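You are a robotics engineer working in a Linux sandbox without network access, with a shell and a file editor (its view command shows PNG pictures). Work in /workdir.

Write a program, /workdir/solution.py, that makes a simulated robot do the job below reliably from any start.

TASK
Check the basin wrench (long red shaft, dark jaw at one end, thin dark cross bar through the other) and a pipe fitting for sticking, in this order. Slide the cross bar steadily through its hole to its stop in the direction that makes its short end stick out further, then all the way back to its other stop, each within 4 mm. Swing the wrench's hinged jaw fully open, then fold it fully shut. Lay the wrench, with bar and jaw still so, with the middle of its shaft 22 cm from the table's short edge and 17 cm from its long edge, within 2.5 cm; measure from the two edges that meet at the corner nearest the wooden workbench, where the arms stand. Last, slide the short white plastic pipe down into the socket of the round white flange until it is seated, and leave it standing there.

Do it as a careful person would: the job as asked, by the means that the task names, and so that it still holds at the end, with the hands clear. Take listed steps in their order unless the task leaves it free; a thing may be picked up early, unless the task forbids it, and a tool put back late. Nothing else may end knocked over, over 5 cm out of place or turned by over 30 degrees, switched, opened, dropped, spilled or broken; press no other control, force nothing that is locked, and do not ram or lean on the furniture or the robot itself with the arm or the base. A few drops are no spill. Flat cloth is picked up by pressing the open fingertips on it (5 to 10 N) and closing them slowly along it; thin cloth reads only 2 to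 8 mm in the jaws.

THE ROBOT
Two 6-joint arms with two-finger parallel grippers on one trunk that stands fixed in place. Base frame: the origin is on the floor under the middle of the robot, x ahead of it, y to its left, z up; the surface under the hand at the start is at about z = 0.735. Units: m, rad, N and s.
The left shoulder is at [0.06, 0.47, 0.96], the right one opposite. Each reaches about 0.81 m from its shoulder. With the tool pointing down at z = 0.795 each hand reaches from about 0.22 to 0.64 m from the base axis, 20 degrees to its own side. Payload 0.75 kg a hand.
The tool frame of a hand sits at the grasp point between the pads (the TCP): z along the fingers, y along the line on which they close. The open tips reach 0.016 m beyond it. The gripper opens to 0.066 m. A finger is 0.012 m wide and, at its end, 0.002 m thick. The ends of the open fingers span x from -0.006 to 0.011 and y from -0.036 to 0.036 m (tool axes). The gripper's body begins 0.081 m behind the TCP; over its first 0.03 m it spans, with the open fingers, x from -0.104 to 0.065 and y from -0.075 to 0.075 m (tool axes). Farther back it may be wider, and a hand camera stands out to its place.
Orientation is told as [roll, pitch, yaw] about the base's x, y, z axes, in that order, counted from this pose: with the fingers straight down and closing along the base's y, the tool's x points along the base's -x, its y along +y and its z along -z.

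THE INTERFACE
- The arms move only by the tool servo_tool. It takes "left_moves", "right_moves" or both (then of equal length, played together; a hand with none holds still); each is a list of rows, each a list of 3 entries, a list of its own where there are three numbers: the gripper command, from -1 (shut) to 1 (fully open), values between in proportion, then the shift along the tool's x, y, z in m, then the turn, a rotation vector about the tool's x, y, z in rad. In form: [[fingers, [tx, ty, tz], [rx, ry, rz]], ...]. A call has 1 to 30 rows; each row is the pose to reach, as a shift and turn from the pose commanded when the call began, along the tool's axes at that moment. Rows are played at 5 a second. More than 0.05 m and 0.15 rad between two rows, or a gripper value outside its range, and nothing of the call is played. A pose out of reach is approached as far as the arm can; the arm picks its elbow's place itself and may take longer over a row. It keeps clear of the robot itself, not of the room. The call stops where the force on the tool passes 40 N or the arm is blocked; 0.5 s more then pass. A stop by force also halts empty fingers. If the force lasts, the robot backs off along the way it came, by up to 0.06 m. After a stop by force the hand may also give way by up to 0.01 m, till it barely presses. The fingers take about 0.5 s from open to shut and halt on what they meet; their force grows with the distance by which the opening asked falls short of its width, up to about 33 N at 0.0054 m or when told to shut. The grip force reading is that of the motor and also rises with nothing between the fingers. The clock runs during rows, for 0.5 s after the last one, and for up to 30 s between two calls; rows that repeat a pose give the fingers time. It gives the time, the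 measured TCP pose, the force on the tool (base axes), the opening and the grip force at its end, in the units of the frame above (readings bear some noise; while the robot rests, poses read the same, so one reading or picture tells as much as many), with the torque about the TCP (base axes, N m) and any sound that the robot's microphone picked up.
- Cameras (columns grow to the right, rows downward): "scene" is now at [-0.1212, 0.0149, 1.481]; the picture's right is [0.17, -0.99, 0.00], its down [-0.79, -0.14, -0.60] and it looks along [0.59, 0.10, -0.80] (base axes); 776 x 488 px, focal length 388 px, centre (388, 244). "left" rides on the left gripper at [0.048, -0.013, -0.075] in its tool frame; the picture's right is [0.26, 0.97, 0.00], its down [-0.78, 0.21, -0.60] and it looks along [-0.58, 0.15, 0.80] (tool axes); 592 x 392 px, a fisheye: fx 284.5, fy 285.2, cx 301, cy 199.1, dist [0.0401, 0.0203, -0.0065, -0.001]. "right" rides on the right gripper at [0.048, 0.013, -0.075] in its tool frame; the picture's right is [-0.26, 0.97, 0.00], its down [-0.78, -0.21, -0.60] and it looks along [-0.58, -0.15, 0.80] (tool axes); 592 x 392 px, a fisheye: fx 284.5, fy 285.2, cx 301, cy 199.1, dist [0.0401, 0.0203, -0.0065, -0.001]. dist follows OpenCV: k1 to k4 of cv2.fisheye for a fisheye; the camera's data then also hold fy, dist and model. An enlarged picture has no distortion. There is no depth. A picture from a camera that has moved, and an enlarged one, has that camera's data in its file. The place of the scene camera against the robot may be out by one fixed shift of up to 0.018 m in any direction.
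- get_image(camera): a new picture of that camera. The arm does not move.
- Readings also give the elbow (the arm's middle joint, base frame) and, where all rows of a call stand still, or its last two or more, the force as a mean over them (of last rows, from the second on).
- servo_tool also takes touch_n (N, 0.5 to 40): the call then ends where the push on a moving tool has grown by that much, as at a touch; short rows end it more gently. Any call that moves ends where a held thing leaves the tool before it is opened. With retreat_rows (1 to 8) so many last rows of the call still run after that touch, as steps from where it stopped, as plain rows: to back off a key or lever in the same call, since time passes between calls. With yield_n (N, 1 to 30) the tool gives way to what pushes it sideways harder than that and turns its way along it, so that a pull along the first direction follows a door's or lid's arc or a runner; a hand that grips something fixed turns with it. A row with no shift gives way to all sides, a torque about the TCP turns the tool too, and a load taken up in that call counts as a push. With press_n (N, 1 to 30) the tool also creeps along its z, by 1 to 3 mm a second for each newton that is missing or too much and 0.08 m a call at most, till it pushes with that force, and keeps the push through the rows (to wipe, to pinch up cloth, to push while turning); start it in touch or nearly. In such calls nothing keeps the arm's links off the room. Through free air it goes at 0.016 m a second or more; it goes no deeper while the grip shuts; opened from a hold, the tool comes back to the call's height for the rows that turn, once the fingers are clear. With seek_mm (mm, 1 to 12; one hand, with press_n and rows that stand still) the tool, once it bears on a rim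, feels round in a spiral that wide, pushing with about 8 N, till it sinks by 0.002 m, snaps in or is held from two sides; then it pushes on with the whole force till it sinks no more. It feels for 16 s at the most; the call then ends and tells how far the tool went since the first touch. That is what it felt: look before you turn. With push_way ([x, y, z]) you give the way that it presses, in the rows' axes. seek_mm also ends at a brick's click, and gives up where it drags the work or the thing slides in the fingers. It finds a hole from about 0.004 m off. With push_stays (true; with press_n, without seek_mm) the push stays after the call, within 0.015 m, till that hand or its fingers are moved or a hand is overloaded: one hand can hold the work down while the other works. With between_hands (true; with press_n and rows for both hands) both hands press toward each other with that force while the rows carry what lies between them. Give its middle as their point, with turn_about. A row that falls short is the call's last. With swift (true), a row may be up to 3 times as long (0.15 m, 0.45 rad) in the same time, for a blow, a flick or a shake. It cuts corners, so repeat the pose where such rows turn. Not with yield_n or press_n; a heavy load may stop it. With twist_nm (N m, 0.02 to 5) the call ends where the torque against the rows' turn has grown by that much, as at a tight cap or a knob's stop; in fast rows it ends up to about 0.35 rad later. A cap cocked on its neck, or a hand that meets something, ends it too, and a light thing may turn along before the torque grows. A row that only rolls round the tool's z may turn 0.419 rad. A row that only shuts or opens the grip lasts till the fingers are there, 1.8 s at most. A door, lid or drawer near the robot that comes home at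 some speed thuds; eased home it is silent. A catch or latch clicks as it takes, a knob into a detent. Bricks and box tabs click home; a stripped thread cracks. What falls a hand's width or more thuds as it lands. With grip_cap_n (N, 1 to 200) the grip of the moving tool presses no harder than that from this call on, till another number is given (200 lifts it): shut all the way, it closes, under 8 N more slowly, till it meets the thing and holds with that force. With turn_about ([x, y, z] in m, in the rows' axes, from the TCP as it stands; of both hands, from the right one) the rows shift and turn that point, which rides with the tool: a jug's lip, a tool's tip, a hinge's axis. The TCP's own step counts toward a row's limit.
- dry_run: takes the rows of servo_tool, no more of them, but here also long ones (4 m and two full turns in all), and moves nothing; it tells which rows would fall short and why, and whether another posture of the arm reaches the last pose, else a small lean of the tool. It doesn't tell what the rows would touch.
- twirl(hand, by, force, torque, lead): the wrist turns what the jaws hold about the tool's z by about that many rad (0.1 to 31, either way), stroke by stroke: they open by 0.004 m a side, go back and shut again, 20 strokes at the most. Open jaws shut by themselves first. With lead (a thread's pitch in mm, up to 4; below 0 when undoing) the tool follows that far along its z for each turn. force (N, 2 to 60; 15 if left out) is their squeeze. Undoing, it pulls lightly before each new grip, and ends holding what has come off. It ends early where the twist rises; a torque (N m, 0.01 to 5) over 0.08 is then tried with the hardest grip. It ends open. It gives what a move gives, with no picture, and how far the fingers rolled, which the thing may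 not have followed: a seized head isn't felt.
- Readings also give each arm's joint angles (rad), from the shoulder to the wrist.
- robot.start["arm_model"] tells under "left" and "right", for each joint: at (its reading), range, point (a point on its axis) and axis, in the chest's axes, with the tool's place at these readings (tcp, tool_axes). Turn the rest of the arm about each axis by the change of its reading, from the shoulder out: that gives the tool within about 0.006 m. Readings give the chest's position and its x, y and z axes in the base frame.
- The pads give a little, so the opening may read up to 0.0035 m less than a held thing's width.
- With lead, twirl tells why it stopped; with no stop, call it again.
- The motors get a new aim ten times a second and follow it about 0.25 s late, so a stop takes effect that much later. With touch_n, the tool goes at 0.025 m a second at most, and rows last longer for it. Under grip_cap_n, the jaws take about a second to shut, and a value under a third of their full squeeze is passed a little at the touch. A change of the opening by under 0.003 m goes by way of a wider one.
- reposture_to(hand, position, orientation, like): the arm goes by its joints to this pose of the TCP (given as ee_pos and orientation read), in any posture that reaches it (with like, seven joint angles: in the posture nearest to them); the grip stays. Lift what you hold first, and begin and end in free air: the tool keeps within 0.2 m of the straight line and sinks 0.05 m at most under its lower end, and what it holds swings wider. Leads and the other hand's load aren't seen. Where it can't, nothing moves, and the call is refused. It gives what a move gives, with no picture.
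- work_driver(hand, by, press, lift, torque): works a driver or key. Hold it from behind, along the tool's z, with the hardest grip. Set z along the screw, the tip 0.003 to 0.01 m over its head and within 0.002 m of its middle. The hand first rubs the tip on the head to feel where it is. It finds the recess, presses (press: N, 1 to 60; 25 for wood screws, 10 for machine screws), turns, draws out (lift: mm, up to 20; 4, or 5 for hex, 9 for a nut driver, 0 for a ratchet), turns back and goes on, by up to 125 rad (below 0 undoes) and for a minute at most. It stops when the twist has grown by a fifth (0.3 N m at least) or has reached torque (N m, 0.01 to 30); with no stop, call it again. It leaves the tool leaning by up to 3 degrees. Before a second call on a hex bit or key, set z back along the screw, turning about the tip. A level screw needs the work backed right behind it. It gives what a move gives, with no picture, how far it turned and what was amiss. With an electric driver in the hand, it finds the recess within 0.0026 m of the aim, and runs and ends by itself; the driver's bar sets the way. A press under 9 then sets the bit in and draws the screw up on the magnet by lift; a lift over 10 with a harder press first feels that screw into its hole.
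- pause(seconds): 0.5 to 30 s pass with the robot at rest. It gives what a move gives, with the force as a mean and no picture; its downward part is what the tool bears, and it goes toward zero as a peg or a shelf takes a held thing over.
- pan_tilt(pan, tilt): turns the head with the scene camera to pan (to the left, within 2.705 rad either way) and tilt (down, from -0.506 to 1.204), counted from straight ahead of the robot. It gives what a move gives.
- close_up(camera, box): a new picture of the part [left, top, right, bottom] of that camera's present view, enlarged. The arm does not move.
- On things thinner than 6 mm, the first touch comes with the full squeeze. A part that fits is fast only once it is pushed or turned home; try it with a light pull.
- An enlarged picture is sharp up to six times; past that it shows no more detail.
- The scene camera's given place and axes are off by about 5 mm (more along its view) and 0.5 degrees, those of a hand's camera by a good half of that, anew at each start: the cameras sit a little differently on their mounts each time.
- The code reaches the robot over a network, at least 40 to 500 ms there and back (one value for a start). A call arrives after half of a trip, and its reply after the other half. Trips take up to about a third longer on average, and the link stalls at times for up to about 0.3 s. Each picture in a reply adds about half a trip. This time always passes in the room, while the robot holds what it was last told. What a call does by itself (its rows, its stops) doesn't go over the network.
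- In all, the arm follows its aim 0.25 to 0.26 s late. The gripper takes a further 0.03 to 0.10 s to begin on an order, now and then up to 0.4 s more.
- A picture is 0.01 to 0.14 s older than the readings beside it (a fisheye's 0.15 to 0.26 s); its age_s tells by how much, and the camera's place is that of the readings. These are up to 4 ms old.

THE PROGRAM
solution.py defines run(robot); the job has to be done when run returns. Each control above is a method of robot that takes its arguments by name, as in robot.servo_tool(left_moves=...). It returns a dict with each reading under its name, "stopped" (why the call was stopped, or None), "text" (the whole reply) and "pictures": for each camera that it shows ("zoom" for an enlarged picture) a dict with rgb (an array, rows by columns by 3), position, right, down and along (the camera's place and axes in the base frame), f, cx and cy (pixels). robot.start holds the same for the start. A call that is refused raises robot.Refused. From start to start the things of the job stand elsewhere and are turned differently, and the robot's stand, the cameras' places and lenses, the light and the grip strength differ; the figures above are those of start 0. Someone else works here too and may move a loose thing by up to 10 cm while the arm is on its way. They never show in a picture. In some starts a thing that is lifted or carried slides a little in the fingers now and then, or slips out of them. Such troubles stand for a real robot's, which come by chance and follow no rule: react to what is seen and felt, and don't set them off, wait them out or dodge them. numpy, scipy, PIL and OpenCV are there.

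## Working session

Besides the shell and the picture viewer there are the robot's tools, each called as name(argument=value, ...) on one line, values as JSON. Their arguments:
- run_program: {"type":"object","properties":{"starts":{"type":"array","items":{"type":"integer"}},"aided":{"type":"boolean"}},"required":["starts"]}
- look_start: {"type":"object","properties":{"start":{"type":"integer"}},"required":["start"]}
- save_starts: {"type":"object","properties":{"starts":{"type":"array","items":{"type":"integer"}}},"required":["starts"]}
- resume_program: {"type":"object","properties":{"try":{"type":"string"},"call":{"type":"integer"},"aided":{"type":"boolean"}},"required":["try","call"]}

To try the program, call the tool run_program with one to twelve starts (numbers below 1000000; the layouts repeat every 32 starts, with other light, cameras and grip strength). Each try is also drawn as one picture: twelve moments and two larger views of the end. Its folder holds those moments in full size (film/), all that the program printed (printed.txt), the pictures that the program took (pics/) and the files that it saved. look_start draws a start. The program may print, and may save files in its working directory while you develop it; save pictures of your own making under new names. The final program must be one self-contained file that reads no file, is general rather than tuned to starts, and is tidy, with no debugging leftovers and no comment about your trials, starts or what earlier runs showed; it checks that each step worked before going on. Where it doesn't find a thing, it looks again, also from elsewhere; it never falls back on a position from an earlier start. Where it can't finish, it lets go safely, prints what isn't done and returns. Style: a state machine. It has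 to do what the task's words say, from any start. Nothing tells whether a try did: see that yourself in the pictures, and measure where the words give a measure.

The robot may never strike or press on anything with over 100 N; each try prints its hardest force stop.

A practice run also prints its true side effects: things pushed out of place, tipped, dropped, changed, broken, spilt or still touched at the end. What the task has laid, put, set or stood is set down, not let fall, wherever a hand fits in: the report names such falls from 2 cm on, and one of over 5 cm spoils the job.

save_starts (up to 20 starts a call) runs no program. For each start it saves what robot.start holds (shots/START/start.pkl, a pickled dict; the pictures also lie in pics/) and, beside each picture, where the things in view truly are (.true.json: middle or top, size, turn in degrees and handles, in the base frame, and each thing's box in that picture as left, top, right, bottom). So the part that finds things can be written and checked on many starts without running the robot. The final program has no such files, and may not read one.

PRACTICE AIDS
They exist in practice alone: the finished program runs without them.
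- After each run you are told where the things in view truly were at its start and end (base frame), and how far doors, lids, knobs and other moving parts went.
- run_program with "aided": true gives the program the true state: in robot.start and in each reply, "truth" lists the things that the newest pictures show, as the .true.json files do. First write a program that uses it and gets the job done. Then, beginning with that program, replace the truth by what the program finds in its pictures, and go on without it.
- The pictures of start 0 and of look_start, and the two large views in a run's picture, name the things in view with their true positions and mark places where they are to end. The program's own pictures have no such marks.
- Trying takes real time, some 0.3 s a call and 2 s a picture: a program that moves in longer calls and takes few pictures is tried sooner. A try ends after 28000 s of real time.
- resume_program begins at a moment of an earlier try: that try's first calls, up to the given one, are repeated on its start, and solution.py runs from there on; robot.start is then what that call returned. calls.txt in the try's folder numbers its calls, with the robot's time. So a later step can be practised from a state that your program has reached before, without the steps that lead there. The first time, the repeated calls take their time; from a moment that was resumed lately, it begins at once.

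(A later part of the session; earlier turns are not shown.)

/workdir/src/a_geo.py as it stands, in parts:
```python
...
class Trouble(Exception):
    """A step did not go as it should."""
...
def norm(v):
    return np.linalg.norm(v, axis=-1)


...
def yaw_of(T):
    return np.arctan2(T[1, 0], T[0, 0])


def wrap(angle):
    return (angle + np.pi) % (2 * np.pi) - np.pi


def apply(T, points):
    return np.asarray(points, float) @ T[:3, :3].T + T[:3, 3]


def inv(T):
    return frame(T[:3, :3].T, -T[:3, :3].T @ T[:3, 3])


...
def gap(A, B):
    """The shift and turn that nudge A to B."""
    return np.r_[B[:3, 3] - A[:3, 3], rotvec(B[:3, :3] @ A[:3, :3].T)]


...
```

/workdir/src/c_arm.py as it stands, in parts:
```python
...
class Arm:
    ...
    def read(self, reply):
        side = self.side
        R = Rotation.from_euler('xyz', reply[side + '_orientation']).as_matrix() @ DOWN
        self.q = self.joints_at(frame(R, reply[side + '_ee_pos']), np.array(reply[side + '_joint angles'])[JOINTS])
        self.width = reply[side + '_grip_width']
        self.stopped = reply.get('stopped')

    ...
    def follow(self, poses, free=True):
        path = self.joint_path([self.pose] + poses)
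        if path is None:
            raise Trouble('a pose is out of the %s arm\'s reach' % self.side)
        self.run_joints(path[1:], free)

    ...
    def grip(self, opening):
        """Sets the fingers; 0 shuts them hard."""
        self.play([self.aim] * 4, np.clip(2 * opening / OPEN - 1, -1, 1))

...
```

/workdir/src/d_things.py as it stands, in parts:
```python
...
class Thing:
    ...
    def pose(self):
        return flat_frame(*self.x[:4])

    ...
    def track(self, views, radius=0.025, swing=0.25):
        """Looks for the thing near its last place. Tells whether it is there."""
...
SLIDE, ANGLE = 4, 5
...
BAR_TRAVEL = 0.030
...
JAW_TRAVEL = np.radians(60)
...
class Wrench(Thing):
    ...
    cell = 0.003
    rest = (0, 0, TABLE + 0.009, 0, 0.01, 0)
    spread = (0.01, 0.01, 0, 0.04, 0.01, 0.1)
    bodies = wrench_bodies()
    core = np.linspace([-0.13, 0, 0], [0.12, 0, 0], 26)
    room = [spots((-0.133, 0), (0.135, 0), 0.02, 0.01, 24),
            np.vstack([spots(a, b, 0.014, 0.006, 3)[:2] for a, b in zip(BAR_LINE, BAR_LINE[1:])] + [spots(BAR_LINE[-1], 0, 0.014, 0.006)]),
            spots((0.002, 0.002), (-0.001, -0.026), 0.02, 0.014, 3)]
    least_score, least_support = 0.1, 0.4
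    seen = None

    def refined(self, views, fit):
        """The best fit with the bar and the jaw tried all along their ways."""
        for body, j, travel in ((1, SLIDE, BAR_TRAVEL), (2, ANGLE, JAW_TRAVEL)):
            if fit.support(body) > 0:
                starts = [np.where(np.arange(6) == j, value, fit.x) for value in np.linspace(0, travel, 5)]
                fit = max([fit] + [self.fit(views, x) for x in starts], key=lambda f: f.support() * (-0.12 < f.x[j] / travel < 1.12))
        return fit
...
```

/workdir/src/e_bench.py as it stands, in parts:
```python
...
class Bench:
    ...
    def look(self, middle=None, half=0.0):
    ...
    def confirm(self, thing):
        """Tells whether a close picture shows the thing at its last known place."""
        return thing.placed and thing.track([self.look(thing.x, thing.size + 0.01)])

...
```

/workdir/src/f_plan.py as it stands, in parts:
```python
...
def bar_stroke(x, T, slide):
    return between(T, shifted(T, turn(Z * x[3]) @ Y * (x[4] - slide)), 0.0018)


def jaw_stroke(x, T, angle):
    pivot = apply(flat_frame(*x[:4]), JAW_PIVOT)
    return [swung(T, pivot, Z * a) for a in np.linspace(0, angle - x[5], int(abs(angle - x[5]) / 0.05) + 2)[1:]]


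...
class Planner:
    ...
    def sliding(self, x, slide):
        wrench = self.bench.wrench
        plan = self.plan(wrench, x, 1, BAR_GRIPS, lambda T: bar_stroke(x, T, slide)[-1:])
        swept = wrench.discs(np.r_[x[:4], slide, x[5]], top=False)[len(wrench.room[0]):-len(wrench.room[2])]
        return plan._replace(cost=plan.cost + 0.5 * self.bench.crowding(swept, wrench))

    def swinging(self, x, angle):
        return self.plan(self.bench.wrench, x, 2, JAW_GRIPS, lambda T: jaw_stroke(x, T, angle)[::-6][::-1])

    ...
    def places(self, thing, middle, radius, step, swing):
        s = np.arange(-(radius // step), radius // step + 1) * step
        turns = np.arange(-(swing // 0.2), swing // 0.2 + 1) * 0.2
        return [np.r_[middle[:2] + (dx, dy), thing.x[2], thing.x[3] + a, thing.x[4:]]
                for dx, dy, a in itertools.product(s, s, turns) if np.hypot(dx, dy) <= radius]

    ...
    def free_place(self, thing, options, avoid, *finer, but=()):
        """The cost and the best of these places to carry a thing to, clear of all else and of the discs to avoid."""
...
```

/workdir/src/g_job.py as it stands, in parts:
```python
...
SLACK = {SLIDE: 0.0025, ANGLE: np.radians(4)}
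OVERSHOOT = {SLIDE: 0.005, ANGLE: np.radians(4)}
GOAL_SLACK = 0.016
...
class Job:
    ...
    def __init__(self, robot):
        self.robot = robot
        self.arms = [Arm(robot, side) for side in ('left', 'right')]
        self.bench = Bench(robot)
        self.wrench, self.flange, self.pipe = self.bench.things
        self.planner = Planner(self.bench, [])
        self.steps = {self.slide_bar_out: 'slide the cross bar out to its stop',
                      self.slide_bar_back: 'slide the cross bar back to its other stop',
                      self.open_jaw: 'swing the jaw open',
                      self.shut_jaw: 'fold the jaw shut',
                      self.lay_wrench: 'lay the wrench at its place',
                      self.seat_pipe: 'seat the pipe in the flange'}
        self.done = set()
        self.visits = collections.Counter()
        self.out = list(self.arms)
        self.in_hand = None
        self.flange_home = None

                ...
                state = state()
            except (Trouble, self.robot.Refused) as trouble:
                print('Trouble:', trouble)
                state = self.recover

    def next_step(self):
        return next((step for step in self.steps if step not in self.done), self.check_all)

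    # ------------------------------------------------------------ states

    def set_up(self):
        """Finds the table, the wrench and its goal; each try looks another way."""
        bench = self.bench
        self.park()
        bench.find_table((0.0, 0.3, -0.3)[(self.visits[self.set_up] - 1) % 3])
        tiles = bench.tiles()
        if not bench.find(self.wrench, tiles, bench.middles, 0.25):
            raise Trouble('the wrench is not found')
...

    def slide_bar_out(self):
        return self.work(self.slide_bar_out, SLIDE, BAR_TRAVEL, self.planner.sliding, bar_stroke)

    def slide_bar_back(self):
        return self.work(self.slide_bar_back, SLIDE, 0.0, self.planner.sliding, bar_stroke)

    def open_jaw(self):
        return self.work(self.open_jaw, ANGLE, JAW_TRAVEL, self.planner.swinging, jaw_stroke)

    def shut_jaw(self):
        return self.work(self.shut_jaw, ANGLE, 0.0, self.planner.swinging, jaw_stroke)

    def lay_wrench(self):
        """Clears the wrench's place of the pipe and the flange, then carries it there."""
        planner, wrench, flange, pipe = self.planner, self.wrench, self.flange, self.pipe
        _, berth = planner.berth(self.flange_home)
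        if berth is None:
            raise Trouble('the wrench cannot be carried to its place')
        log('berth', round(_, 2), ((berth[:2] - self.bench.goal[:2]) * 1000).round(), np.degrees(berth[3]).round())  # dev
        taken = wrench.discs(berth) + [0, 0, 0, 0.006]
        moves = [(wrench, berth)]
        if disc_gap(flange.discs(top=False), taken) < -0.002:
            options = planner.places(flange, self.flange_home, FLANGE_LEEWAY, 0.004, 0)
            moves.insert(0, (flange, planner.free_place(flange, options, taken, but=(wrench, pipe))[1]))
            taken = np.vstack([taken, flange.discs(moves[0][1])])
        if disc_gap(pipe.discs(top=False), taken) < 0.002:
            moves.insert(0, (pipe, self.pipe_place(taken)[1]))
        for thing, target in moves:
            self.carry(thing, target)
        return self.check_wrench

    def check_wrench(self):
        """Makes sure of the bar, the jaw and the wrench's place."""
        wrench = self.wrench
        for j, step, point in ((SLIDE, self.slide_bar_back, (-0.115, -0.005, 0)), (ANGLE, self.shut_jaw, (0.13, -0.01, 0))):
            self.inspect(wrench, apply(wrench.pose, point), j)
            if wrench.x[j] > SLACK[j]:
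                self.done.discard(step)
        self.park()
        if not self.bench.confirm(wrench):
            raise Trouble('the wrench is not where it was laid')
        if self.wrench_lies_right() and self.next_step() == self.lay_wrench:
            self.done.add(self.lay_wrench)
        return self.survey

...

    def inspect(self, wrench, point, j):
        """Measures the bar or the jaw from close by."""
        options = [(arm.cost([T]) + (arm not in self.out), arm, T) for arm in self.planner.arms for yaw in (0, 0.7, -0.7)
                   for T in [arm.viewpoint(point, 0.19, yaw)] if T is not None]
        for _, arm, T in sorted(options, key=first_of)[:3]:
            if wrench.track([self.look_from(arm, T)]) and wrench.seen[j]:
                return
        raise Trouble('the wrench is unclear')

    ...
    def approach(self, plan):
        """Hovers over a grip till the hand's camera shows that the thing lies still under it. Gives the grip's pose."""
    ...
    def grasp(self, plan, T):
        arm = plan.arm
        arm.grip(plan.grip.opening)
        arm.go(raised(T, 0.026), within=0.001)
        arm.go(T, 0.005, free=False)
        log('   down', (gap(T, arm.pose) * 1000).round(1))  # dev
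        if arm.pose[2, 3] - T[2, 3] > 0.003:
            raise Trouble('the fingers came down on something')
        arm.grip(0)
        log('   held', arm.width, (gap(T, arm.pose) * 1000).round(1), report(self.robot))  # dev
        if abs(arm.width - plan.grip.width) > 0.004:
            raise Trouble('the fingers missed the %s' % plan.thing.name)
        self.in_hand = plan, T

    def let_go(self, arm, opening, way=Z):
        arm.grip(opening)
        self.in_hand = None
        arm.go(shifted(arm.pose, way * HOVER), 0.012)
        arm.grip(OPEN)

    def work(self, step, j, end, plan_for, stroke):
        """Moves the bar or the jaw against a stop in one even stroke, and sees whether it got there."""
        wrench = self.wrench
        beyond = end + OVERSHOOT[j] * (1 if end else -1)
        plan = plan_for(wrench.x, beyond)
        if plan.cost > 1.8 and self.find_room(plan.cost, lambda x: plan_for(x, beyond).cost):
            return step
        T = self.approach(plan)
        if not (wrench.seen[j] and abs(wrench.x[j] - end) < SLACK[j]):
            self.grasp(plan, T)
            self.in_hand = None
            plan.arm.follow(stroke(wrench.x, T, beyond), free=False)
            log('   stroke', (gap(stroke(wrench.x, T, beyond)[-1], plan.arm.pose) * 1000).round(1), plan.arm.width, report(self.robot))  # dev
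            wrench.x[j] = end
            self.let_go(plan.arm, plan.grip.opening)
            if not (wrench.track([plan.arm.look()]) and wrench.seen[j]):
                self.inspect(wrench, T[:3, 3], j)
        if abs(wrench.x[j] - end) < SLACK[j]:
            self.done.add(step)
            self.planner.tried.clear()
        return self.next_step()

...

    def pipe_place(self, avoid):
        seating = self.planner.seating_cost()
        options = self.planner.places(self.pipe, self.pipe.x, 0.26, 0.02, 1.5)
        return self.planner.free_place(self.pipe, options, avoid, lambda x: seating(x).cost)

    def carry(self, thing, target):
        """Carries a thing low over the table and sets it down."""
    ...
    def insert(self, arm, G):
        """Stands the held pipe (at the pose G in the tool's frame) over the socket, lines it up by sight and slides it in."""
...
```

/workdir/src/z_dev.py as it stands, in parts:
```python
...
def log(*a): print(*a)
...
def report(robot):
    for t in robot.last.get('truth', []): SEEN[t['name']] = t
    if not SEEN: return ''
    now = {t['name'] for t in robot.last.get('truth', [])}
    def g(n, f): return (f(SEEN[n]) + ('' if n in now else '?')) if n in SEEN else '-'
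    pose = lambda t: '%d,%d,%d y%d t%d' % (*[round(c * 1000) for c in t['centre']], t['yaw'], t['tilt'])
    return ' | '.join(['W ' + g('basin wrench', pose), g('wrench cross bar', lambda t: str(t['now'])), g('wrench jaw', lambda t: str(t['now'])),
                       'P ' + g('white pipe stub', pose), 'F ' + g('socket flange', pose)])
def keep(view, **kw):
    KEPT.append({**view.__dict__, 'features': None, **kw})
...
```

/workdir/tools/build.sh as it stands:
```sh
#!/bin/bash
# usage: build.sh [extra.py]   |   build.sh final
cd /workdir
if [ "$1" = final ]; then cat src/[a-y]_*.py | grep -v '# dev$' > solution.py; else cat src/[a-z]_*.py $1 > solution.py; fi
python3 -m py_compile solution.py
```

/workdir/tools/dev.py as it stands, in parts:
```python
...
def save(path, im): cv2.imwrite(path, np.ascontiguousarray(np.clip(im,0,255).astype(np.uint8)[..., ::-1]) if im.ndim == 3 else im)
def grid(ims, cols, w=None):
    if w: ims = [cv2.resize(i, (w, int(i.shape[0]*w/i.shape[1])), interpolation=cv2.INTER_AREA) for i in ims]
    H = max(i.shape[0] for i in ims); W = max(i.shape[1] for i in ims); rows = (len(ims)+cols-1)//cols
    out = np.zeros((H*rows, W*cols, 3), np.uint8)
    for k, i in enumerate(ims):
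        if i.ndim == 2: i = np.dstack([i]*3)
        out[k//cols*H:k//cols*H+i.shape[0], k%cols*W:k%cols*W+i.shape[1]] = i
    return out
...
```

```bash
cd /workdir; cat runs/020_start25/printed.txt | cut -c1-200 | sed -n 20,110p; ls runs/020_start25 runs/020_start25/pics | head -80
```

```text
calibrated right 8 900 True [ 0.   -0.04 -0.07  0.53  0.31 -0.39] [  6.5   1.  -10.3] [-0.1  -0.24  0.01] 0.15
   track basin wrench 0.42 [0.61, 0.7, 0.89] [ 0.  -0.   0.   0.1 -0.1 -0.1]
   parts [0.61, 0.7, 0.89] [ 0.1  0.1  0.   0.9  0.3 11.8] slide 7.1 jaw 1.2
   track flange 0.68 [0.92, 0.91] [-0. -0.  0.  0.]
   track basin wrench 0.42 [0.57, 0.65, 0.87] [  -1.5   -5.2    0.     1.4   -0.2 -106.2]
   parts [0.57, 0.65, 0.87] [ 0.1  0.1  0.   0.6  0.1 12.4] slide 6.9 jaw -4.9
lined up right basin wrench [ 1.5  5.2  0.  -1.4]
== survey W 377,127,745 y46 t0 | 0.008 | 0.2 | P 403,-55,746 y77 t0 | F 511,26,751 y-45 t0
   track basin wrench 0.42 [0.62, 0.7, 0.88] [-0.  -0.   0.  -0.  -0.   0.8]
   parts [0.62, 0.7, 0.88] [ 0.1  0.1  0.   0.9  0.3 11.7] slide 7.1 jaw 1.3
   track flange 0.69 [0.92, 0.91] [ 0. -0.  0.  0.]
   find white pipe [(0.64, 0.98, [0.403, -0.048]), (0.57, 0.97, [0.403, -0.049]), (0.42, 0.84, [0.402, -0.052]), (0.33, 0.72, [0.406, -0.038]), (0.24, 0.55, [0.397, -0.065])]
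   track white pipe 0.59 [0.98] [-0.1 -1.   0.   3. ]
== slide_bar_out W 377,127,745 y46 t0 | 0.008 | 0.2 | P 403,-55,746 y77 t0 | F 511,26,751 y-45 t0
plan basin wrench 1 0.1 left [62. 44. 84. -5. 45. 28.]
   track basin wrench 0.36 [0.4, 0.77, 0.5] [  -0.6    0.     0.     4.1    0.5 -259.6]
   parts [0.41, 0.76, 0.0] [  0.1   0.1   0.    1.4   0.2 100. ] slide 7.4 jaw 30.0
   down [ 1.4 -2.1  1.4 -3.8 -8.  -3.3]
   held 0.0087 [ 1.9 -2.9  1.2 -3.8 -8.  -3.3] W 377,127,745 y46 t0 | 0.0085 | 0.2 | P 403,-55,746 y77 t0 | F 511,26,751 y-45 t0
   stroke [ 0.9 -0.7  0.4 -1.8 -0.4  5.8] 0.0087 W 378,125,745 y47 t1 | 0.03 | 0.2 | P 403,-55,746 y77 t0 | F 511,26,751 y-45 t0
   track basin wrench 0.36 [0.47, 0.73, 0.0] [ 1.5 -1.9  0.  16.2 -0.9  0. ]
   parts [0.47, 0.73, 0.0] [  0.1   0.1   0.    1.3   0.2 100. ] slide 29.1 jaw 1.3
== slide_bar_back W 378,125,745 y47 t0 | 0.03 | 0.2 | P 403,-55,746 y77 t0 | F 511,26,751 y-45 t0
plan basin wrench 1 0.1 left [62. 48. 75. -5. 49. 28.]
   track basin wrench 0.36 [0.42, 0.76, 0.0] [-0.3  0.2  0.  -2.3 -0.1  0. ]
   parts [0.42, 0.76, 0.0] [  0.1   0.1   0.    1.3   0.2 100. ] slide 29.0 jaw 1.3
   down [-0.9 -0.  -0.3  0.9  3.7 -6.3]
   held 0.0092 [-0.7  0.1 -0.7  1.6  0.7 -3. ] W 379,126,745 y47 t0 | 0.0298 | 0.0 | P 403,-55,746 y77 t0 | F 511,26,751 y-45 t0
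   stroke [  0.2  -0.7   0.2   0.8  -5.4 -13.1] 0.0092 W 377,127,745 y47 t1 | 0.0002 | 0.0 | P 403,-55,746 y77 t0 | F 511,26,751 y-45 t0
   track basin wrench 0.34 [0.47, 0.55, 0.7] [  -0.7    1.1    0.    -8.9   -5.2 -234.1]
   parts [0.45, 0.71, 0.0] [  0.1   0.1   0.    1.3   0.2 100. ] slide -0.6 jaw 45.0
== open_jaw W 377,127,745 y47 t0 | 0.0002 | 0.0 | P 403,-55,746 y77 t0 | F 511,26,751 y-45 t0
plan basin wrench 2 0.0 left [ 31.  45.  81.  -0.  54. -10.]
   track basin wrench 0.36 [0.45, 0.0, 0.81] [ -0.9  -0.6   0.   -7.9   0.  -33.9]
   parts [0.45, 0.0, 0.81] [ 0.2  0.2  0.   1.8 10.   8. ] slide -0.6 jaw -0.7
   down [ 1.   0.3 -0.4  1.  -6.8  6.5]
   held 0.0265 [ 1.2 -0.3 -0.9 -3.2 -0.7  8.2] W 377,127,745 y46 t0 | 0.0002 | 0.1 | P 403,-55,746 y77 t0 | F 511,26,751 y-45 t0
   stroke [ -1.3   1.1  -0.7   2.4  -5.8 -18.1] 0.0265 W 380,125,745 y49 t0 | 0.0002 | 60.0 | P 403,-55,746 y77 t0 | F 511,26,751 y-45 t0
   track basin wrench 0.09 [0.35, 0.0, 0.36] [ -9.3 -11.3   0.   18.2   0.  -34.7]
   track basin wrench 0.2 [0.42, 0.0, 0.39] [-13.5 -21.3   0.   61.2   0.   88.8]
   parts [0.42, 0.0, 0.39] [ 0.3  0.3  0.   1.8 10.  15. ] slide -0.6 jaw 65.1
   track basin wrench 0.2 [0.57, 0.0, 0.4] [  1.5   2.8   0.  -16.7   0.  -68.3]
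   parts [0.57, 0.0, 0.42] [ 0.3  0.3  0.   3.4 10.  14.1] slide -0.6 jaw 40.6
   track basin wrench 0.23 [0.48, 0.0, 0.41] [ 2.4 -1.   0.  35.   0.  75.7]
   parts [0.48, 0.0, 0.41] [ 0.3  0.3  0.   2.  10.  14.4] slide -0.6 jaw 64.3
Trouble: the wrench is unclear
== recover W 380,125,745 y50 t0 | 0.0002 | 1.4 | P 403,-55,746 y77 t0 | F 511,26,751 y-45 t0
== survey W 380,125,745 y50 t0 | 0.0002 | 1.4 | P 403,-55,746 y77 t0 | F 511,26,751 y-45 t0
   track basin wrench 0.24 [0.48, 0.63, 0.23] [ 14.7  21.    0.  -16.6  -5.1  46. ]
   parts [0.61, 0.72, 0.85] [ 0.1  0.1  0.   1.   0.3 11.8] slide -0.8 jaw 2.6
   track flange 0.69 [0.92, 0.91] [-0.  0.  0.  0.]
   track white pipe 0.59 [0.98] [-0. -0.  0. -0.]
== open_jaw W 380,125,745 y50 t0 | 0.0002 | 1.4 | P 403,-55,746 y77 t0 | F 511,26,751 y-45 t0
plan basin wrench 2 0.12 left [30. 39. 95.  2. 35. -9.]
   track basin wrench 0.3 [0.35, 0.0, 0.84] [ -1.   -0.7   0.   -2.3   0.  -31.1]
   parts [0.34, 0.0, 0.86] [ 0.2  0.2  0.   2.1 10.   8. ] slide -0.8 jaw 0.9
   down [ -0.8   1.4  -0.3   2.    4.  -11.1]
   held 0.0266 [ -0.9   2.3  -2.3   5.7   4.  -10.4] W 380,125,745 y50 t0 | 0.0002 | 2.3 | P 403,-55,746 y77 t0 | F 511,26,751 y-45 t0
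   stroke [ -2.5  -0.4  -2.1  12.7  11.9 -32. ] 0.0266 W 382,125,745 y52 t1 | 0.0002 | 60.0 | P 403,-55,746 y77 t0 | F 511,26,751 y-45 t0
   track basin wrench 0.06 [0.53, 0.0, 0.14] [  8.4   1.9   0.   70.2   0.  -45.6]
   track basin wrench 0.16 [0.38, 0.0, 0.3] [-11.9 -18.3   0.   25.8   0.  -18.5]
   track basin wrench 0.2 [0.6, 0.0, 0.33] [-13.5 -19.9   0.   28.5   0.  -77.6]
   parts [0.57, 0.0, 0.5] [ 0.4  0.3  0.   3.3 10.  14.1] slide -0.8 jaw 43.1
   track basin wrench 0.2 [0.51, 0.0, 0.41] [ 4.  -0.5  0.  41.5  0.  61.8]
   parts [0.51, 0.0, 0.41] [ 0.3  0.3  0.   2.4 10.  15.3] slide -0.8 jaw 63.5
Trouble: the wrench is unclear
== recover W 382,125,745 y52 t0 | 0.0002 | 1.4 | P 403,-55,746 y77 t0 | F 511,26,751 y-45 t0
== survey W 382,125,745 y52 t0 | 0.0002 | 1.4 | P 403,-55,746 y77 t0 | F 511,26,751 y-45 t0
   track basin wrench 0.27 [0.55, 0.77, 0.3] [ 14.1  22.3   0.  -33.    0.1  99.4]
   parts [0.61, 0.77, 0.88] [ 0.1  0.1  0.   1.   0.3 11.6] slide -0.8 jaw 2.2
   track flange 0.69 [0.92, 0.91] [ 0. -0.  0.  0.]
   track white pipe 0.59 [0.98] [-0. -0.  0. -0.]
== open_jaw W 382,125,745 y52 t0 | 0.0002 | 1.4 | P 403,-55,746 y77 t0 | F 511,26,751 y-45 t0
plan basin wrench 2 0.22 left [31. 52. 68. -1. 72. -5.]
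   track basin wrench 0.35 [0.46, 0.0, 0.74] [ -1.1  -0.9   0.   -0.7   0.  -37.1]
   parts [0.46, 0.0, 0.74] [ 0.2  0.2  0.   1.7 10.   7.9] slide -0.8 jaw 0.1
   down [-2.6  0.8 -1.3 -1.5  5.4  4.3]
   held 0.0265 [-2.4  1.5 -2.   0.7  8.8  4.4] W 381,125,745 y52 t0 | 0.0002 | 0.6 | P 403,-55,746 y77 t0 | F 511,26,751 y-45 t0
   stroke [ -4.1  -0.9  -1.4  -0.6   6.5 -16.1] 0.0266 W 387,122,745 y55 t0 | 0.0002 | 60.0 | P 403,-55,746 y77 t0 | F 511,26,751 y-45 t0
   track basin wrench 0.15 [0.22, 0.0, 0.47] [ -17.6   -6.6    0.   -90.3    0.  -151.1]
   track basin wrench 0.19 [0.46, 0.0, 0.26] [ -9.4 -23.2   0.   66.8   0.   21.5]
   track basin wrench 0.19 [0.49, 0.0, 0.39] [ -8.2 -20.8   0.   54.9   0.  -63.7]
   parts [0.54, 0.0, 0.44] [ 0.4  0.3  0.   3.3 10.  14. ] slide -0.8 jaw 42.6
   track basin wrench 0.22 [0.46, 0.0, 0.44] [ 7.   4.2  0.  36.4  0.  -8.3]
   parts [0.46, 0.0, 0.44] [ 0.3  0.3  0.   2.5 10.  16.6] slide -0.8 jaw 59.5
Trouble: the wrench is unclear
== recover W 387,122,745 y55 t0 | 0.0002 | 1.4 | P 403,-55,746 y77 t0 | F 511,26,751 y-45 t0
== survey W 387,122,745 y55 t0 | 0.0002 | 1.4 | P 403,-55,746 y77 t0 | F 511,26,751 y-45 t0
   track basin wrench 0.3 [0.59, 0.82, 0.29] [  9.8  18.5   0.  -29.3   0.4  72.7]
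   parts [0.63, 0.82, 0.91] [ 0.1  0.1  0.   0.9  0.3 11.2] slide -0.7 jaw 2.1
   track flange 0.69 [0.92, 0.92] [0. 0. 0. 0.]
runs/020_start25:
calls.txt
film
film.png
log.pkl
pics
printed.txt
solution.py
trace.txt

runs/020_start25/pics:
000_left.json
000_left.png
000_right.json
000_right.png
000_scene.json
000_scene.png
005_zoom.json
005_zoom.png
006_zoom.json
006_zoom.png
007_zoom.json
007_zoom.png
008_zoom.json
008_zoom.png
009_zoom.json
009_zoom.png
011_zoom.json
011_zoom.png
013_zoom.json
013_zoom.png
016_zoom.json
016_zoom.png
018_zoom.json
018_zoom.png
021_zoom.json
021_zoom.png
023_zoom.json
023_zoom.png
026_zoom.json
026_zoom.png
028_zoom.json
028_zoom.png
031_zoom.json
031_zoom.png
033_zoom.json
033_zoom.png
036_zoom.json
036_zoom.png
038_zoom.json
038_zoom.png
039_zoom.json
039_zoom.png
041_zoom.json
041_zoom.png
044_zoom.json
044_zoom.png
046_zoom.json
046_zoom.png
049_zoom.json
049_zoom.png
051_zoom.json
051_zoom.png
054_zoom.json
054_zoom.png
056_zoom.json
056_zoom.png
059_zoom.json
059_zoom.png
061_zoom.json
061_zoom.png
064_zoom.json
064_zoom.png
066_zoom.json
066_zoom.png
067_zoom.json
067_zoom.png
068_zoom.json
068_zoom.png
069_zoom.json
```

```bash
cd /workdir; python3 - <<'EOF'
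import re
p='src/g_job.py'
s=open(p).read()
s=s.replace("""                      self.open_jaw: 'swing the jaw open',
                      self.shut_jaw: 'fold the jaw shut',
""","""                      self.swing_jaw: 'swing the jaw open and fold it shut',
""")
old=s[s.index("    def slide_bar_out(self):"):s.index("    def lay_wrench(self):")]
new='''    def slide_bar_out(self):
        return self.slide_bar(self.slide_bar_out, BAR_TRAVEL, BAR_TRAVEL + BAR_OVERSHOOT)

    def slide_bar_back(self):
        return self.slide_bar(self.slide_bar_back, 0.0, -BAR_OVERSHOOT)

    def swing_jaw(self):
        """Swings the jaw to its open stop and back in one grip, for it does not stay open by itself."""
        wrench = self.wrench
        plan = self.plan_with_room(lambda x: self.planner.swinging(x, JAW_TRAVEL + JAW_OVERSHOOT))
        arm, T = plan.arm, self.approach(plan)
        self.grasp(plan, T)
        self.in_hand = None
        arm.follow(jaw_stroke(wrench.x, T, JAW_TRAVEL + JAW_OVERSHOOT), free=False)
        log('   stroke', arm.width, report(self.robot))  # dev
        wrench.x[ANGLE] = JAW_TRAVEL
        view = arm.look()
        keep(view)  # dev
        keep(self.bench.look(wrench.x, 0.2))  # dev
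        seen = wrench.track([view]) or self.bench.confirm(wrench)
        wrench.x[ANGLE] = wrap(yaw_of(arm.pose @ inv(plan.hold)) - wrench.x[3])
        log('   open', seen, np.degrees(wrench.x[ANGLE]).round(1), report(self.robot))  # dev
        opened = seen and self.holds(plan) and abs(wrench.x[ANGLE] - JAW_TRAVEL) < SLACK[ANGLE]
        arm.follow(jaw_stroke(wrench.x, arm.pose, -JAW_OVERSHOOT), free=False)
        log('   stroke', arm.width, report(self.robot))  # dev
        if self.ends_at(plan, ANGLE, 0.0) and opened:
            self.finish(self.swing_jaw)
        return self.next_step()

'''
s=s.replace(old,new)
old=s[s.index("    def work(self, step"):s.index("    def pipe_place(self")]
new='''    def holds(self, plan):
        return abs(plan.arm.width - plan.grip.width) < 0.004

    def slide_bar(self, step, stop, beyond):
        """Slides the bar against a stop in one even stroke."""
        wrench = self.wrench
        plan = self.plan_with_room(lambda x: self.planner.sliding(x, beyond))
        T = self.approach(plan)
        self.grasp(plan, T)
        self.in_hand = None
        plan.arm.follow(bar_stroke(wrench.x, T, beyond), free=False)
        log('   stroke', (gap(bar_stroke(wrench.x, T, beyond)[-1], plan.arm.pose) * 1000).round(1), plan.arm.width, report(self.robot))  # dev
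        if self.ends_at(plan, SLIDE, stop):
            self.finish(step)
        return self.next_step()

    def ends_at(self, plan, j, stop):
        """Lets go of the bar or the jaw, and tells whether it is seen at this stop."""
        wrench, point = self.wrench, plan.arm.pose[:3, 3]
        wrench.x[j] = stop
        self.let_go(plan.arm, plan.grip.opening)
        if not (wrench.track([plan.arm.look()]) and wrench.seen[j]):
            self.inspect(point, j)
        return abs(wrench.x[j] - stop) < SLACK[j]

    def plan_with_room(self, plan_at):
        """The plan for some work on the wrench. Where that is cramped, it is first carried to a better place, well off its goal."""
        wrench, planner = self.wrench, self.planner
        plan = plan_at(wrench.x)
        if plan.cost > 1.8:
            options = [x for x in planner.places(wrench, wrench.x, 0.2, 0.02, 0.7) if norm(x[:2] - self.bench.goal[:2]) > 0.045]
            cost, place = planner.free_place(wrench, options, np.zeros((0, 4)), lambda x: plan_at(x).cost,
                                             lambda x: 0.5 * planner.swinging(x, JAW_TRAVEL).cost)
            log('room', round(plan.cost, 2), round(cost, 2), place)  # dev
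            if cost < plan.cost - 0.2:
                self.carry(wrench, place)
                return plan_at(wrench.x)
        return plan

'''
s=s.replace(old,new)
s=s.replace('''    # ------------------------------------------------------------ states
''','''    def finish(self, step):
        self.done.add(step)
        self.planner.tried.clear()

    # ------------------------------------------------------------ states
''')
s=s.replace("OVERSHOOT = {SLIDE: 0.005, ANGLE: np.radians(4)}","BAR_OVERSHOOT, JAW_OVERSHOOT = 0.005, np.radians(4)")
s=s.replace("(ANGLE, self.shut_jaw, (0.13","(ANGLE, self.swing_jaw, (0.13")
s=s.replace("self.inspect(wrench, apply(wrench.pose, point), j)","self.inspect(apply(wrench.pose, point), j)")
s=s.replace('''    def inspect(self, wrench, point, j):
        """Measures the bar or the jaw from close by."""
''','''    def inspect(self, point, j):
        """Measures the bar or the jaw from close by."""
        wrench = self.wrench
''')
s=s.replace("        if abs(arm.width - plan.grip.width) > 0.004:\n            raise Trouble('the fingers missed","        if not self.holds(plan):\n            raise Trouble('the fingers missed")
s=s.replace("            self.done.add(self.lay_wrench)","            self.finish(self.lay_wrench)")
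open(p,'w').write(s)
p='src/d_things.py'
s=open(p).read()
s=s.replace("    least_score, least_support = 0.1, 0.4\n    seen = None","    least_score, least_support = 0.2, 0.4\n    seen = None")
open(p,'w').write(s)
EOF
grep -n "least_score" src/*.py; tools/build.sh
```

```text
src/d_things.py:114:            if score > self.least_score and fit.support() > self.least_support:
src/d_things.py:167:    least_score, least_support = 0.2, 0.4
src/d_things.py:209:    least_score, least_support = 0.1, 0.55
src/d_things.py:238:    least_score, least_support = 0.2, 0.55
src/e_bench.py:85:            if score > 1.5 * thing.least_score and fit.support() > thing.least_support and not thing.refuted(fit.x):
```

```bash
cd /workdir; sed -i 's/least_score, least_support = 0.2, 0.4$/least_score, least_support = 0.17, 0.4/' src/d_things.py; tools/build.sh; grep "find basin" runs/020_start25/printed.txt | cut -c1-200
```

```text
   find basin wrench [(0.33, 0.53, [0.369, 0.131]), (0.31, 0.51, [0.37, 0.132]), (0.12, 0.44, [0.686, 0.198]), (0.09, 0.31, [0.357, 0.12]), (0.09, 0.32, [0.31, 0.071])]
   find basin wrench [(0.5, 0.8, [0.458, 0.145]), (0.49, 0.79, [0.458, 0.145]), (0.17, 0.47, [0.444, 0.122]), (0.14, 0.45, [0.468, 0.163]), (0.13, 0.43, [0.41, 0.063])]
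   find basin wrench [(0.35, 0.67, [0.463, 0.144]), (0.33, 0.67, [0.463, 0.144]), (0.19, 0.5, [0.448, 0.117]), (0.17, 0.43, [0.432, 0.084]), (0.15, 0.44, [0.424, 0.069])]
```

run_program(starts=[25], aided=true)

```text
start 25: the program ran to its end; ended at 384 s after 169 calls; force stops 0; side effects: none; picture: runs/021_start25/film.png
truly, at the start (base frame, m): wrench cross bar middle [0.267, 0.055, 0.744], slid to 0.008 (shut 0.0, open 0.03); wrench jaw middle [0.486, 0.222, 0.746], turned to 0.2 degrees (shut 0.0, open 60.0); basin wrench middle [0.377, 0.127, 0.745], turned 46.0 degrees; white pipe stub middle [0.403, -0.055, 0.746], turned 77.0 degrees; socket flange middle [0.511, 0.026, 0.751], turned -45.0 degrees; bagged supply tube middle [0.379, 0.251, 0.745], turned 43.0 degrees; large roller wheel middle [0.537, 0.104, 0.747], turned to 0.7 degrees (shut 0.0, open 360.0); rubber eraser block middle [0.552, -0.177, 0.747], turned 35.0 degrees; brad box middle [0.604, 0.317, 0.746], turned 108.0 degrees; square key middle [0.58, -0.175, 0.742], turned -56.0 degrees; carpenter pencil middle [0.604, -0.139, 0.741], turned 27.0 degrees; rubber stopper middle [0.574, -0.202, 0.746], turned 45.0 degrees; midget wrench pouch middle [0.622, 0.021, 0.738], turned 44.0 degrees; steel coupler middle [0.604, -0.177, 0.744], turned 45.0 degrees; rubber washer middle [0.623, -0.156, 0.74], turned 45.0 degrees; large socket middle [0.636, -0.143, 0.748], turned 45.0 degrees
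truly, at the end (base frame, m): wrench cross bar middle [0.3, -0.019, 0.744], slid to 0.0001 (shut 0.0, open 0.03); wrench jaw middle [0.522, 0.148, 0.746], turned to 0.1 degrees (shut 0.0, open 60.0); basin wrench middle [0.415, 0.05, 0.745], turned 48.0 degrees; folding table top [0.778, -0.141, 0.735], turned -45.0 degrees; white pipe stub middle [0.419, -0.14, 0.746], turned 68.0 degrees; socket flange middle [0.511, 0.026, 0.751], turned -45.0 degrees; bagged supply tube middle [0.379, 0.251, 0.745], turned 43.0 degrees
truly, parts that move: wrench cross bar slides from 0 (shut) to 30 (open) mm: 8 at the start, -0 to 30 on the way, 0.1 at the end; wrench jaw turns from 0 (shut) to 60 (open) degrees: 0.2 at the start, -0 to 60 on the way, 0.1 at the end; large roller wheel turns from 0 (shut) to 360 (open) degrees: 0.7 at the start, 0.7 to 0.7 on the way, 0.7 at the end; small roller wheel turns from 0 (shut) to 360 (open) degrees: 0.4 at the start, 0.4 to 0.4 on the way, 0.4 at the end
1.3] W 416,50,749 y48 t1 | 0.0001 | 0.0 | P 419,-140,746 y68 t96 | F 511,26,751 y-45 t0
   track basin wrench 0.46 [0.6, 0.44, 0.83] [  0.9   0.7   0.    0.2  -4.1 -72.4]
   parts [0.61, 0.0, 0.89] [ 0.3  0.4  0.   1.1 10.  22.9] slide 7.5 jaw -1.4
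== check_wrench W 415,50,745 y48 t0 | 0.0001 | 0.1 | P 419,-140,746 y68 t96 | F 511,26,751 y-45 t0
   track basin wrench 0.47 [0.73, 0.71, 0.0] [ 1.5  2.4  0.   1.6 -1.   0. ]
   parts [0.73, 0.73, 0.0] [  0.1   0.1   0.    1.5   0.3 100. ] slide -0.1 jaw -1.2
   track basin wrench 0.38 [0.59, 0.0, 0.81] [-0.5 -1.   0.   0.5  0.   4.8]
   parts [0.59, 0.0, 0.81] [ 0.2  0.2  0.   1.8 10.  11.4] slide -0.1 jaw -0.9
   track basin wrench 0.49 [0.67, 0.88, 0.9] [ 0.6  0.5  0.  -3.  -0.5 32.3]
   parts [0.67, 0.88, 0.9] [ 0.1  0.1  0.   0.9  0.3 10.8] slide -0.6 jaw 1.2
off goal [1.6 9.5]
== survey W 415,50,745 y48 t0 | 0.0001 | 0.1 | P 419,-140,746 y68 t96 | F 511,26,751 y-45 t0
   track basin wrench 0.53 [0.67, 0.88, 0.9] [ 0.  -0.   0.   0.2 -0.  -2.8]
   parts [0.67, 0.88, 0.91] [ 0.1  0.1  0.   0.9  0.3 10.8] slide -0.6 jaw 1.2
   track flange 0.69 [0.92, 0.91] [-0.  0.  0.  0.]
   track white pipe 0.01 [0.25] [  13.1  -24.5    0.  -239.5]
   find white pipe [(0.47, 0.91, [0.416, -0.133]), (0.47, 0.92, [0.416, -0.133]), (0.33, 0.82, [0.412, -0.142]), (0.32, 0.73, [0.42, -0.123]), (0.27, 0.69, [0.423, -0.115])]
   track white pipe 0.52 [0.98] [ 3.7 -1.2  0.  -0.3]
== seat_pipe W 415,50,745 y48 t0 | 0.0001 | 0.1 | P 419,-140,746 y68 t96 | F 511,26,751 y-45 t0
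plan white pipe 0 0.39 right [ 39.  37. 100.  22.  27. -47.]
   track white pipe 0.12 [0.36] [   8.9   -1.8    0.  -227.8]
Trouble: the white pipe is not where it was
== recover W 415,50,745 y48 t0 | 0.0001 | 0.1 | P 419,-140,746 y68 t96 | F 511,26,751 y-45 t0
== survey W 415,50,745 y48 t0 | 0.0001 | 0.1 | P 419,-140,746 y68 t96 | F 511,26,751 y-45 t0
   track basin wrench 0.52 [0.67, 0.88, 0.91] [ 0.   0.   0.   0.1 -0.  -3.9]
   parts [0.67, 0.88, 0.91] [ 0.1  0.1  0.   0.9  0.3 10.8] slide -0.6 jaw 1.0
   track flange 0.69 [0.92, 0.91] [-0.  0.  0.  0.]
   stands [512.   32.8  -0.2  -9.    0.7] [0.92, 0.88, 0.66]
== check_all W 415,50,745 y48 t0 | 0.0001 | 0.1 | P 419,-140,746 y68 t96 | F 511,26,751 y-45 t0
   stands [512.   32.8  -0.5  12.1  -4. ] [0.94, 0.86, 0.68]
   track basin wrench 0.52 [0.67, 0.88, 0.9] [ 0.   0.   0.   0.1 -0.  -0.5]
   parts [0.67, 0.88, 0.91] [ 0.1  0.1  0.   0.9  0.3 10.8] slide -0.6 jaw 1.2
off goal [1.6 9.4]
The job is done.
```

```bash
cd /workdir; grep -n "swing_jaw" runs/021_start25/printed.txt | head -2; sed -n '/== swing_jaw/,/== check_wrench/p' runs/021_start25/printed.txt | cut -c1-220
```

```text
69:== swing_jaw W 377,128,745 y46 t0 | -0.0 | 0.8 | P 419,-140,746 y68 t96 | F 511,26,751 y-45 t0
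== swing_jaw W 377,128,745 y46 t0 | -0.0 | 0.8 | P 419,-140,746 y68 t96 | F 511,26,751 y-45 t0
plan basin wrench 2 0.0 left [ 31.  45.  81.  -0.  54. -10.]
   track basin wrench 0.41 [0.47, 0.0, 0.85] [ -0.7  -0.5   0.   -4.4   0.  -32.1]
   parts [0.47, 0.0, 0.85] [ 0.2  0.2  0.   1.7 10.   8.6] slide -0.4 jaw -0.2
   down [ 1.6 -1.   1.8 -0.8 -6.   0.1]
   held 0.0262 [ 2.1 -1.4  1.6 -0.7 -6.1  2.1] W 377,128,745 y46 t0 | 0.0 | 0.3 | P 419,-140,746 y68 t96 | F 511,26,751 y-45 t0
   stroke 0.0262 W 380,124,745 y50 t0 | 0.0 | 60.0 | P 419,-140,746 y68 t96 | F 511,26,751 y-45 t0
   track basin wrench 0.2 [0.53, 0.0, 0.64] [  1.5  -2.4   0.   30.4   0.  170.6]
   parts [0.42, 0.0, 0.75] [ 0.5  0.4  0.   4.8 10.  11.4] slide -0.4 jaw 59.1
   open True 58.9 W 380,124,745 y50 t0 | -0.0 | 60.0 | P 419,-140,746 y68 t96 | F 511,26,751 y-45 t0
   stroke 0.0265 W 376,126,745 y48 t0 | 0.0 | -0.0 | P 419,-140,746 y68 t96 | F 511,26,751 y-45 t0
   track basin wrench 0.38 [0.5, 0.0, 0.87] [ -4.8   5.5   0.  -46.2   0.  -21.5]
   parts [0.5, 0.0, 0.87] [ 0.2  0.2  0.   1.6 10.   8.6] slide -0.4 jaw -1.2
== lay_wrench W 376,126,745 y48 t0 | 0.0 | -0.0 | P 419,-140,746 y68 t96 | F 511,26,751 y-45 t0
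berth 1.06 [0. 8.] 48.0
plan basin wrench 0 0.21 left [48. 39. 93.  0. 48. 95.]
   track basin wrench 0.39 [0.44, 0.0, 0.78] [ -0.9  -2.5   0.   -3.2   0.  -29. ]
   parts [0.45, 0.0, 0.78] [ 0.3  0.4  0.   1.3 10.  23.1] slide -0.4 jaw -2.7
   down [-2.3  2.6 -1.5  8.1  5.6 -0.1]
   held 0.0167 [-1.9  2.9 -1.8 10.7  2.3 -1.1] W 374,128,745 y48 t0 | 0.0001 | 0.0 | P 419,-140,746 y68 t96 | F 511,26,751 y-45 t0
   carried 0.044 0.0167 W 415,49,792 y48 t0 | 0.0001 | 0.0 | P 419,-140,746 y68 t96 | F 511,26,751 y-45 t0
   set [ 0.5 -0.5  2.1 -4.3  1.4  1.3] W 416,50,749 y48 t1 | 0.0001 | 0.0 | P 419,-140,746 y68 t96 | F 511,26,751 y-45 t0
   track basin wrench 0.46 [0.6, 0.44, 0.83] [  0.9   0.7   0.    0.2  -4.1 -72.4]
   parts [0.61, 0.0, 0.89] [ 0.3  0.4  0.   1.1 10.  22.9] slide 7.5 jaw -1.4
== check_wrench W 415,50,745 y48 t0 | 0.0001 | 0.1 | P 419,-140,746 y68 t96 | F 511,26,751 y-45 t0
```

View /workdir/runs/021_start25/film.png

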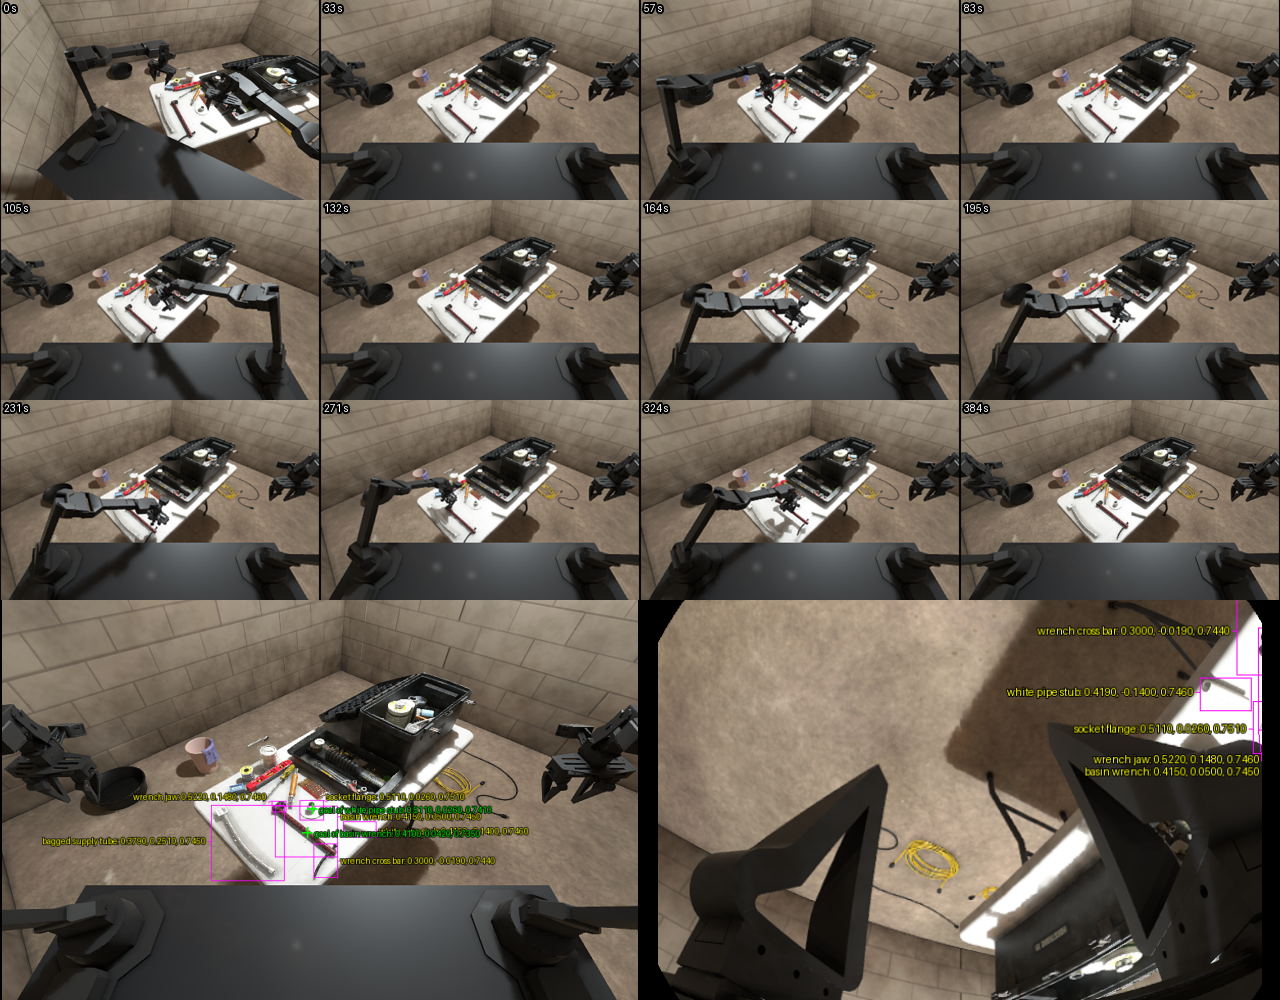

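```bash
cd /workdir; tail -22 runs/021_start25/calls.txt | cut -c1-160; ls runs/021_start25/pics | grep png | tail -12; cat tools/dev.py
```

```text
148 347.0 s servo_tool
149 347.4 s close_up
150 354.1 s servo_tool
151 354.6 s close_up
152 355.9 s close_up
153 356.6 s close_up
154 357.2 s close_up
155 357.9 s close_up
156 359.3 s close_up
157 360.0 s close_up
158 364.8 s close_up
159 370.2 s servo_tool
160 370.6 s close_up
161 377.1 s servo_tool
162 377.5 s close_up
163 378.2 s close_up
164 378.8 s close_up
165 379.5 s close_up
166 381.1 s close_up
167 381.8 s close_up
168 382.9 s close_up
169 383.6 s close_up
187_zoom.png
188_zoom.png
189_zoom.png
192_zoom.png
194_zoom.png
195_zoom.png
196_zoom.png
197_zoom.png
198_zoom.png
199_zoom.png
200_zoom.png
201_zoom.png
import sys, glob, json, os
for _f in sorted(glob.glob('/workdir/src/[a-z]_*.py')): exec(compile(open(_f).read(), _f, 'exec'))
def save(path, im): cv2.imwrite(path, np.ascontiguousarray(np.clip(im,0,255).astype(np.uint8)[..., ::-1]) if im.ndim == 3 else im)
def grid(ims, cols, w=None):
    if w: ims = [cv2.resize(i, (w, int(i.shape[0]*w/i.shape[1])), interpolation=cv2.INTER_AREA) for i in ims]
    H = max(i.shape[0] for i in ims); W = max(i.shape[1] for i in ims); rows = (len(ims)+cols-1)//cols
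    out = np.zeros((H*rows, W*cols, 3), np.uint8)
    for k, i in enumerate(ims):
        if i.ndim == 2: i = np.dstack([i]*3)
        out[k//cols*H:k//cols*H+i.shape[0], k%cols*W:k%cols*W+i.shape[1]] = i
    return out
def load_view(path):
    d = json.load(open(path[:-4]+'.json')); d['rgb'] = cv2.imread(path)[..., ::-1].copy(); return View(d)
def ortho(view, T, xr, yr, res):
    xs = np.arange(xr[0], xr[1], res); ys = np.arange(yr[1], yr[0], -res); A, B = np.meshgrid(xs, ys)
    uv = view.project(apply(T, np.dstack([A, B, 0*A]))).astype(np.float32)
    return cv2.remap(view.rgb, uv[..., 0], uv[..., 1], cv2.INTER_CUBIC)
def marks(view, fit, v=0, scale=1):
    im = cv2.resize(view.rgb, None, fx=scale, fy=scale, interpolation=cv2.INTER_CUBIC)
    for m, h in zip(fit.marks, fit.hit):
        if m[0] == v: cv2.circle(im, tuple(((m[1:3]+0.5)*scale*8-4).astype(int).tolist()), 8, (0, 255, 0) if h > 0.4 else (0, 80, 255), -1, cv2.LINE_AA, 3)
    return im
def crop(im, uv, m=20, size=400):
    lo = uv.min(0)-m; hi = uv.max(0)+m; c = (lo+hi)/2; s = (hi-lo).max()
    M = np.array([[size/s, 0, size/2-c[0]*size/s], [0, size/s, size/2-c[1]*size/s]])
    return cv2.warpAffine(im, M, (size, size), flags=cv2.INTER_CUBIC)
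def views_of(run, key='views'):
    D = pickle.load(open(f'/workdir/runs/{run}/log.pkl','rb')); out = []
    for d in D[key]:
        v = View.__new__(View); v.__dict__.update(d); v.white = whiteness(v.rgb); out.append(v)
    return out, D
```

```bash
cd /workdir; python3 - <<'EOF'
import sys; sys.path.insert(0,'tools')
from dev import *
ims=[cv2.imread(f'runs/021_start25/pics/{n}_zoom.png')[...,::-1] for n in (189,192,199,200)]
print([i.shape for i in ims])
save('scratch/o.png',grid(ims,2,640))
EOF
```

```text
[(488, 776, 3), (592, 592, 3), (488, 776, 3), (488, 776, 3)]
```

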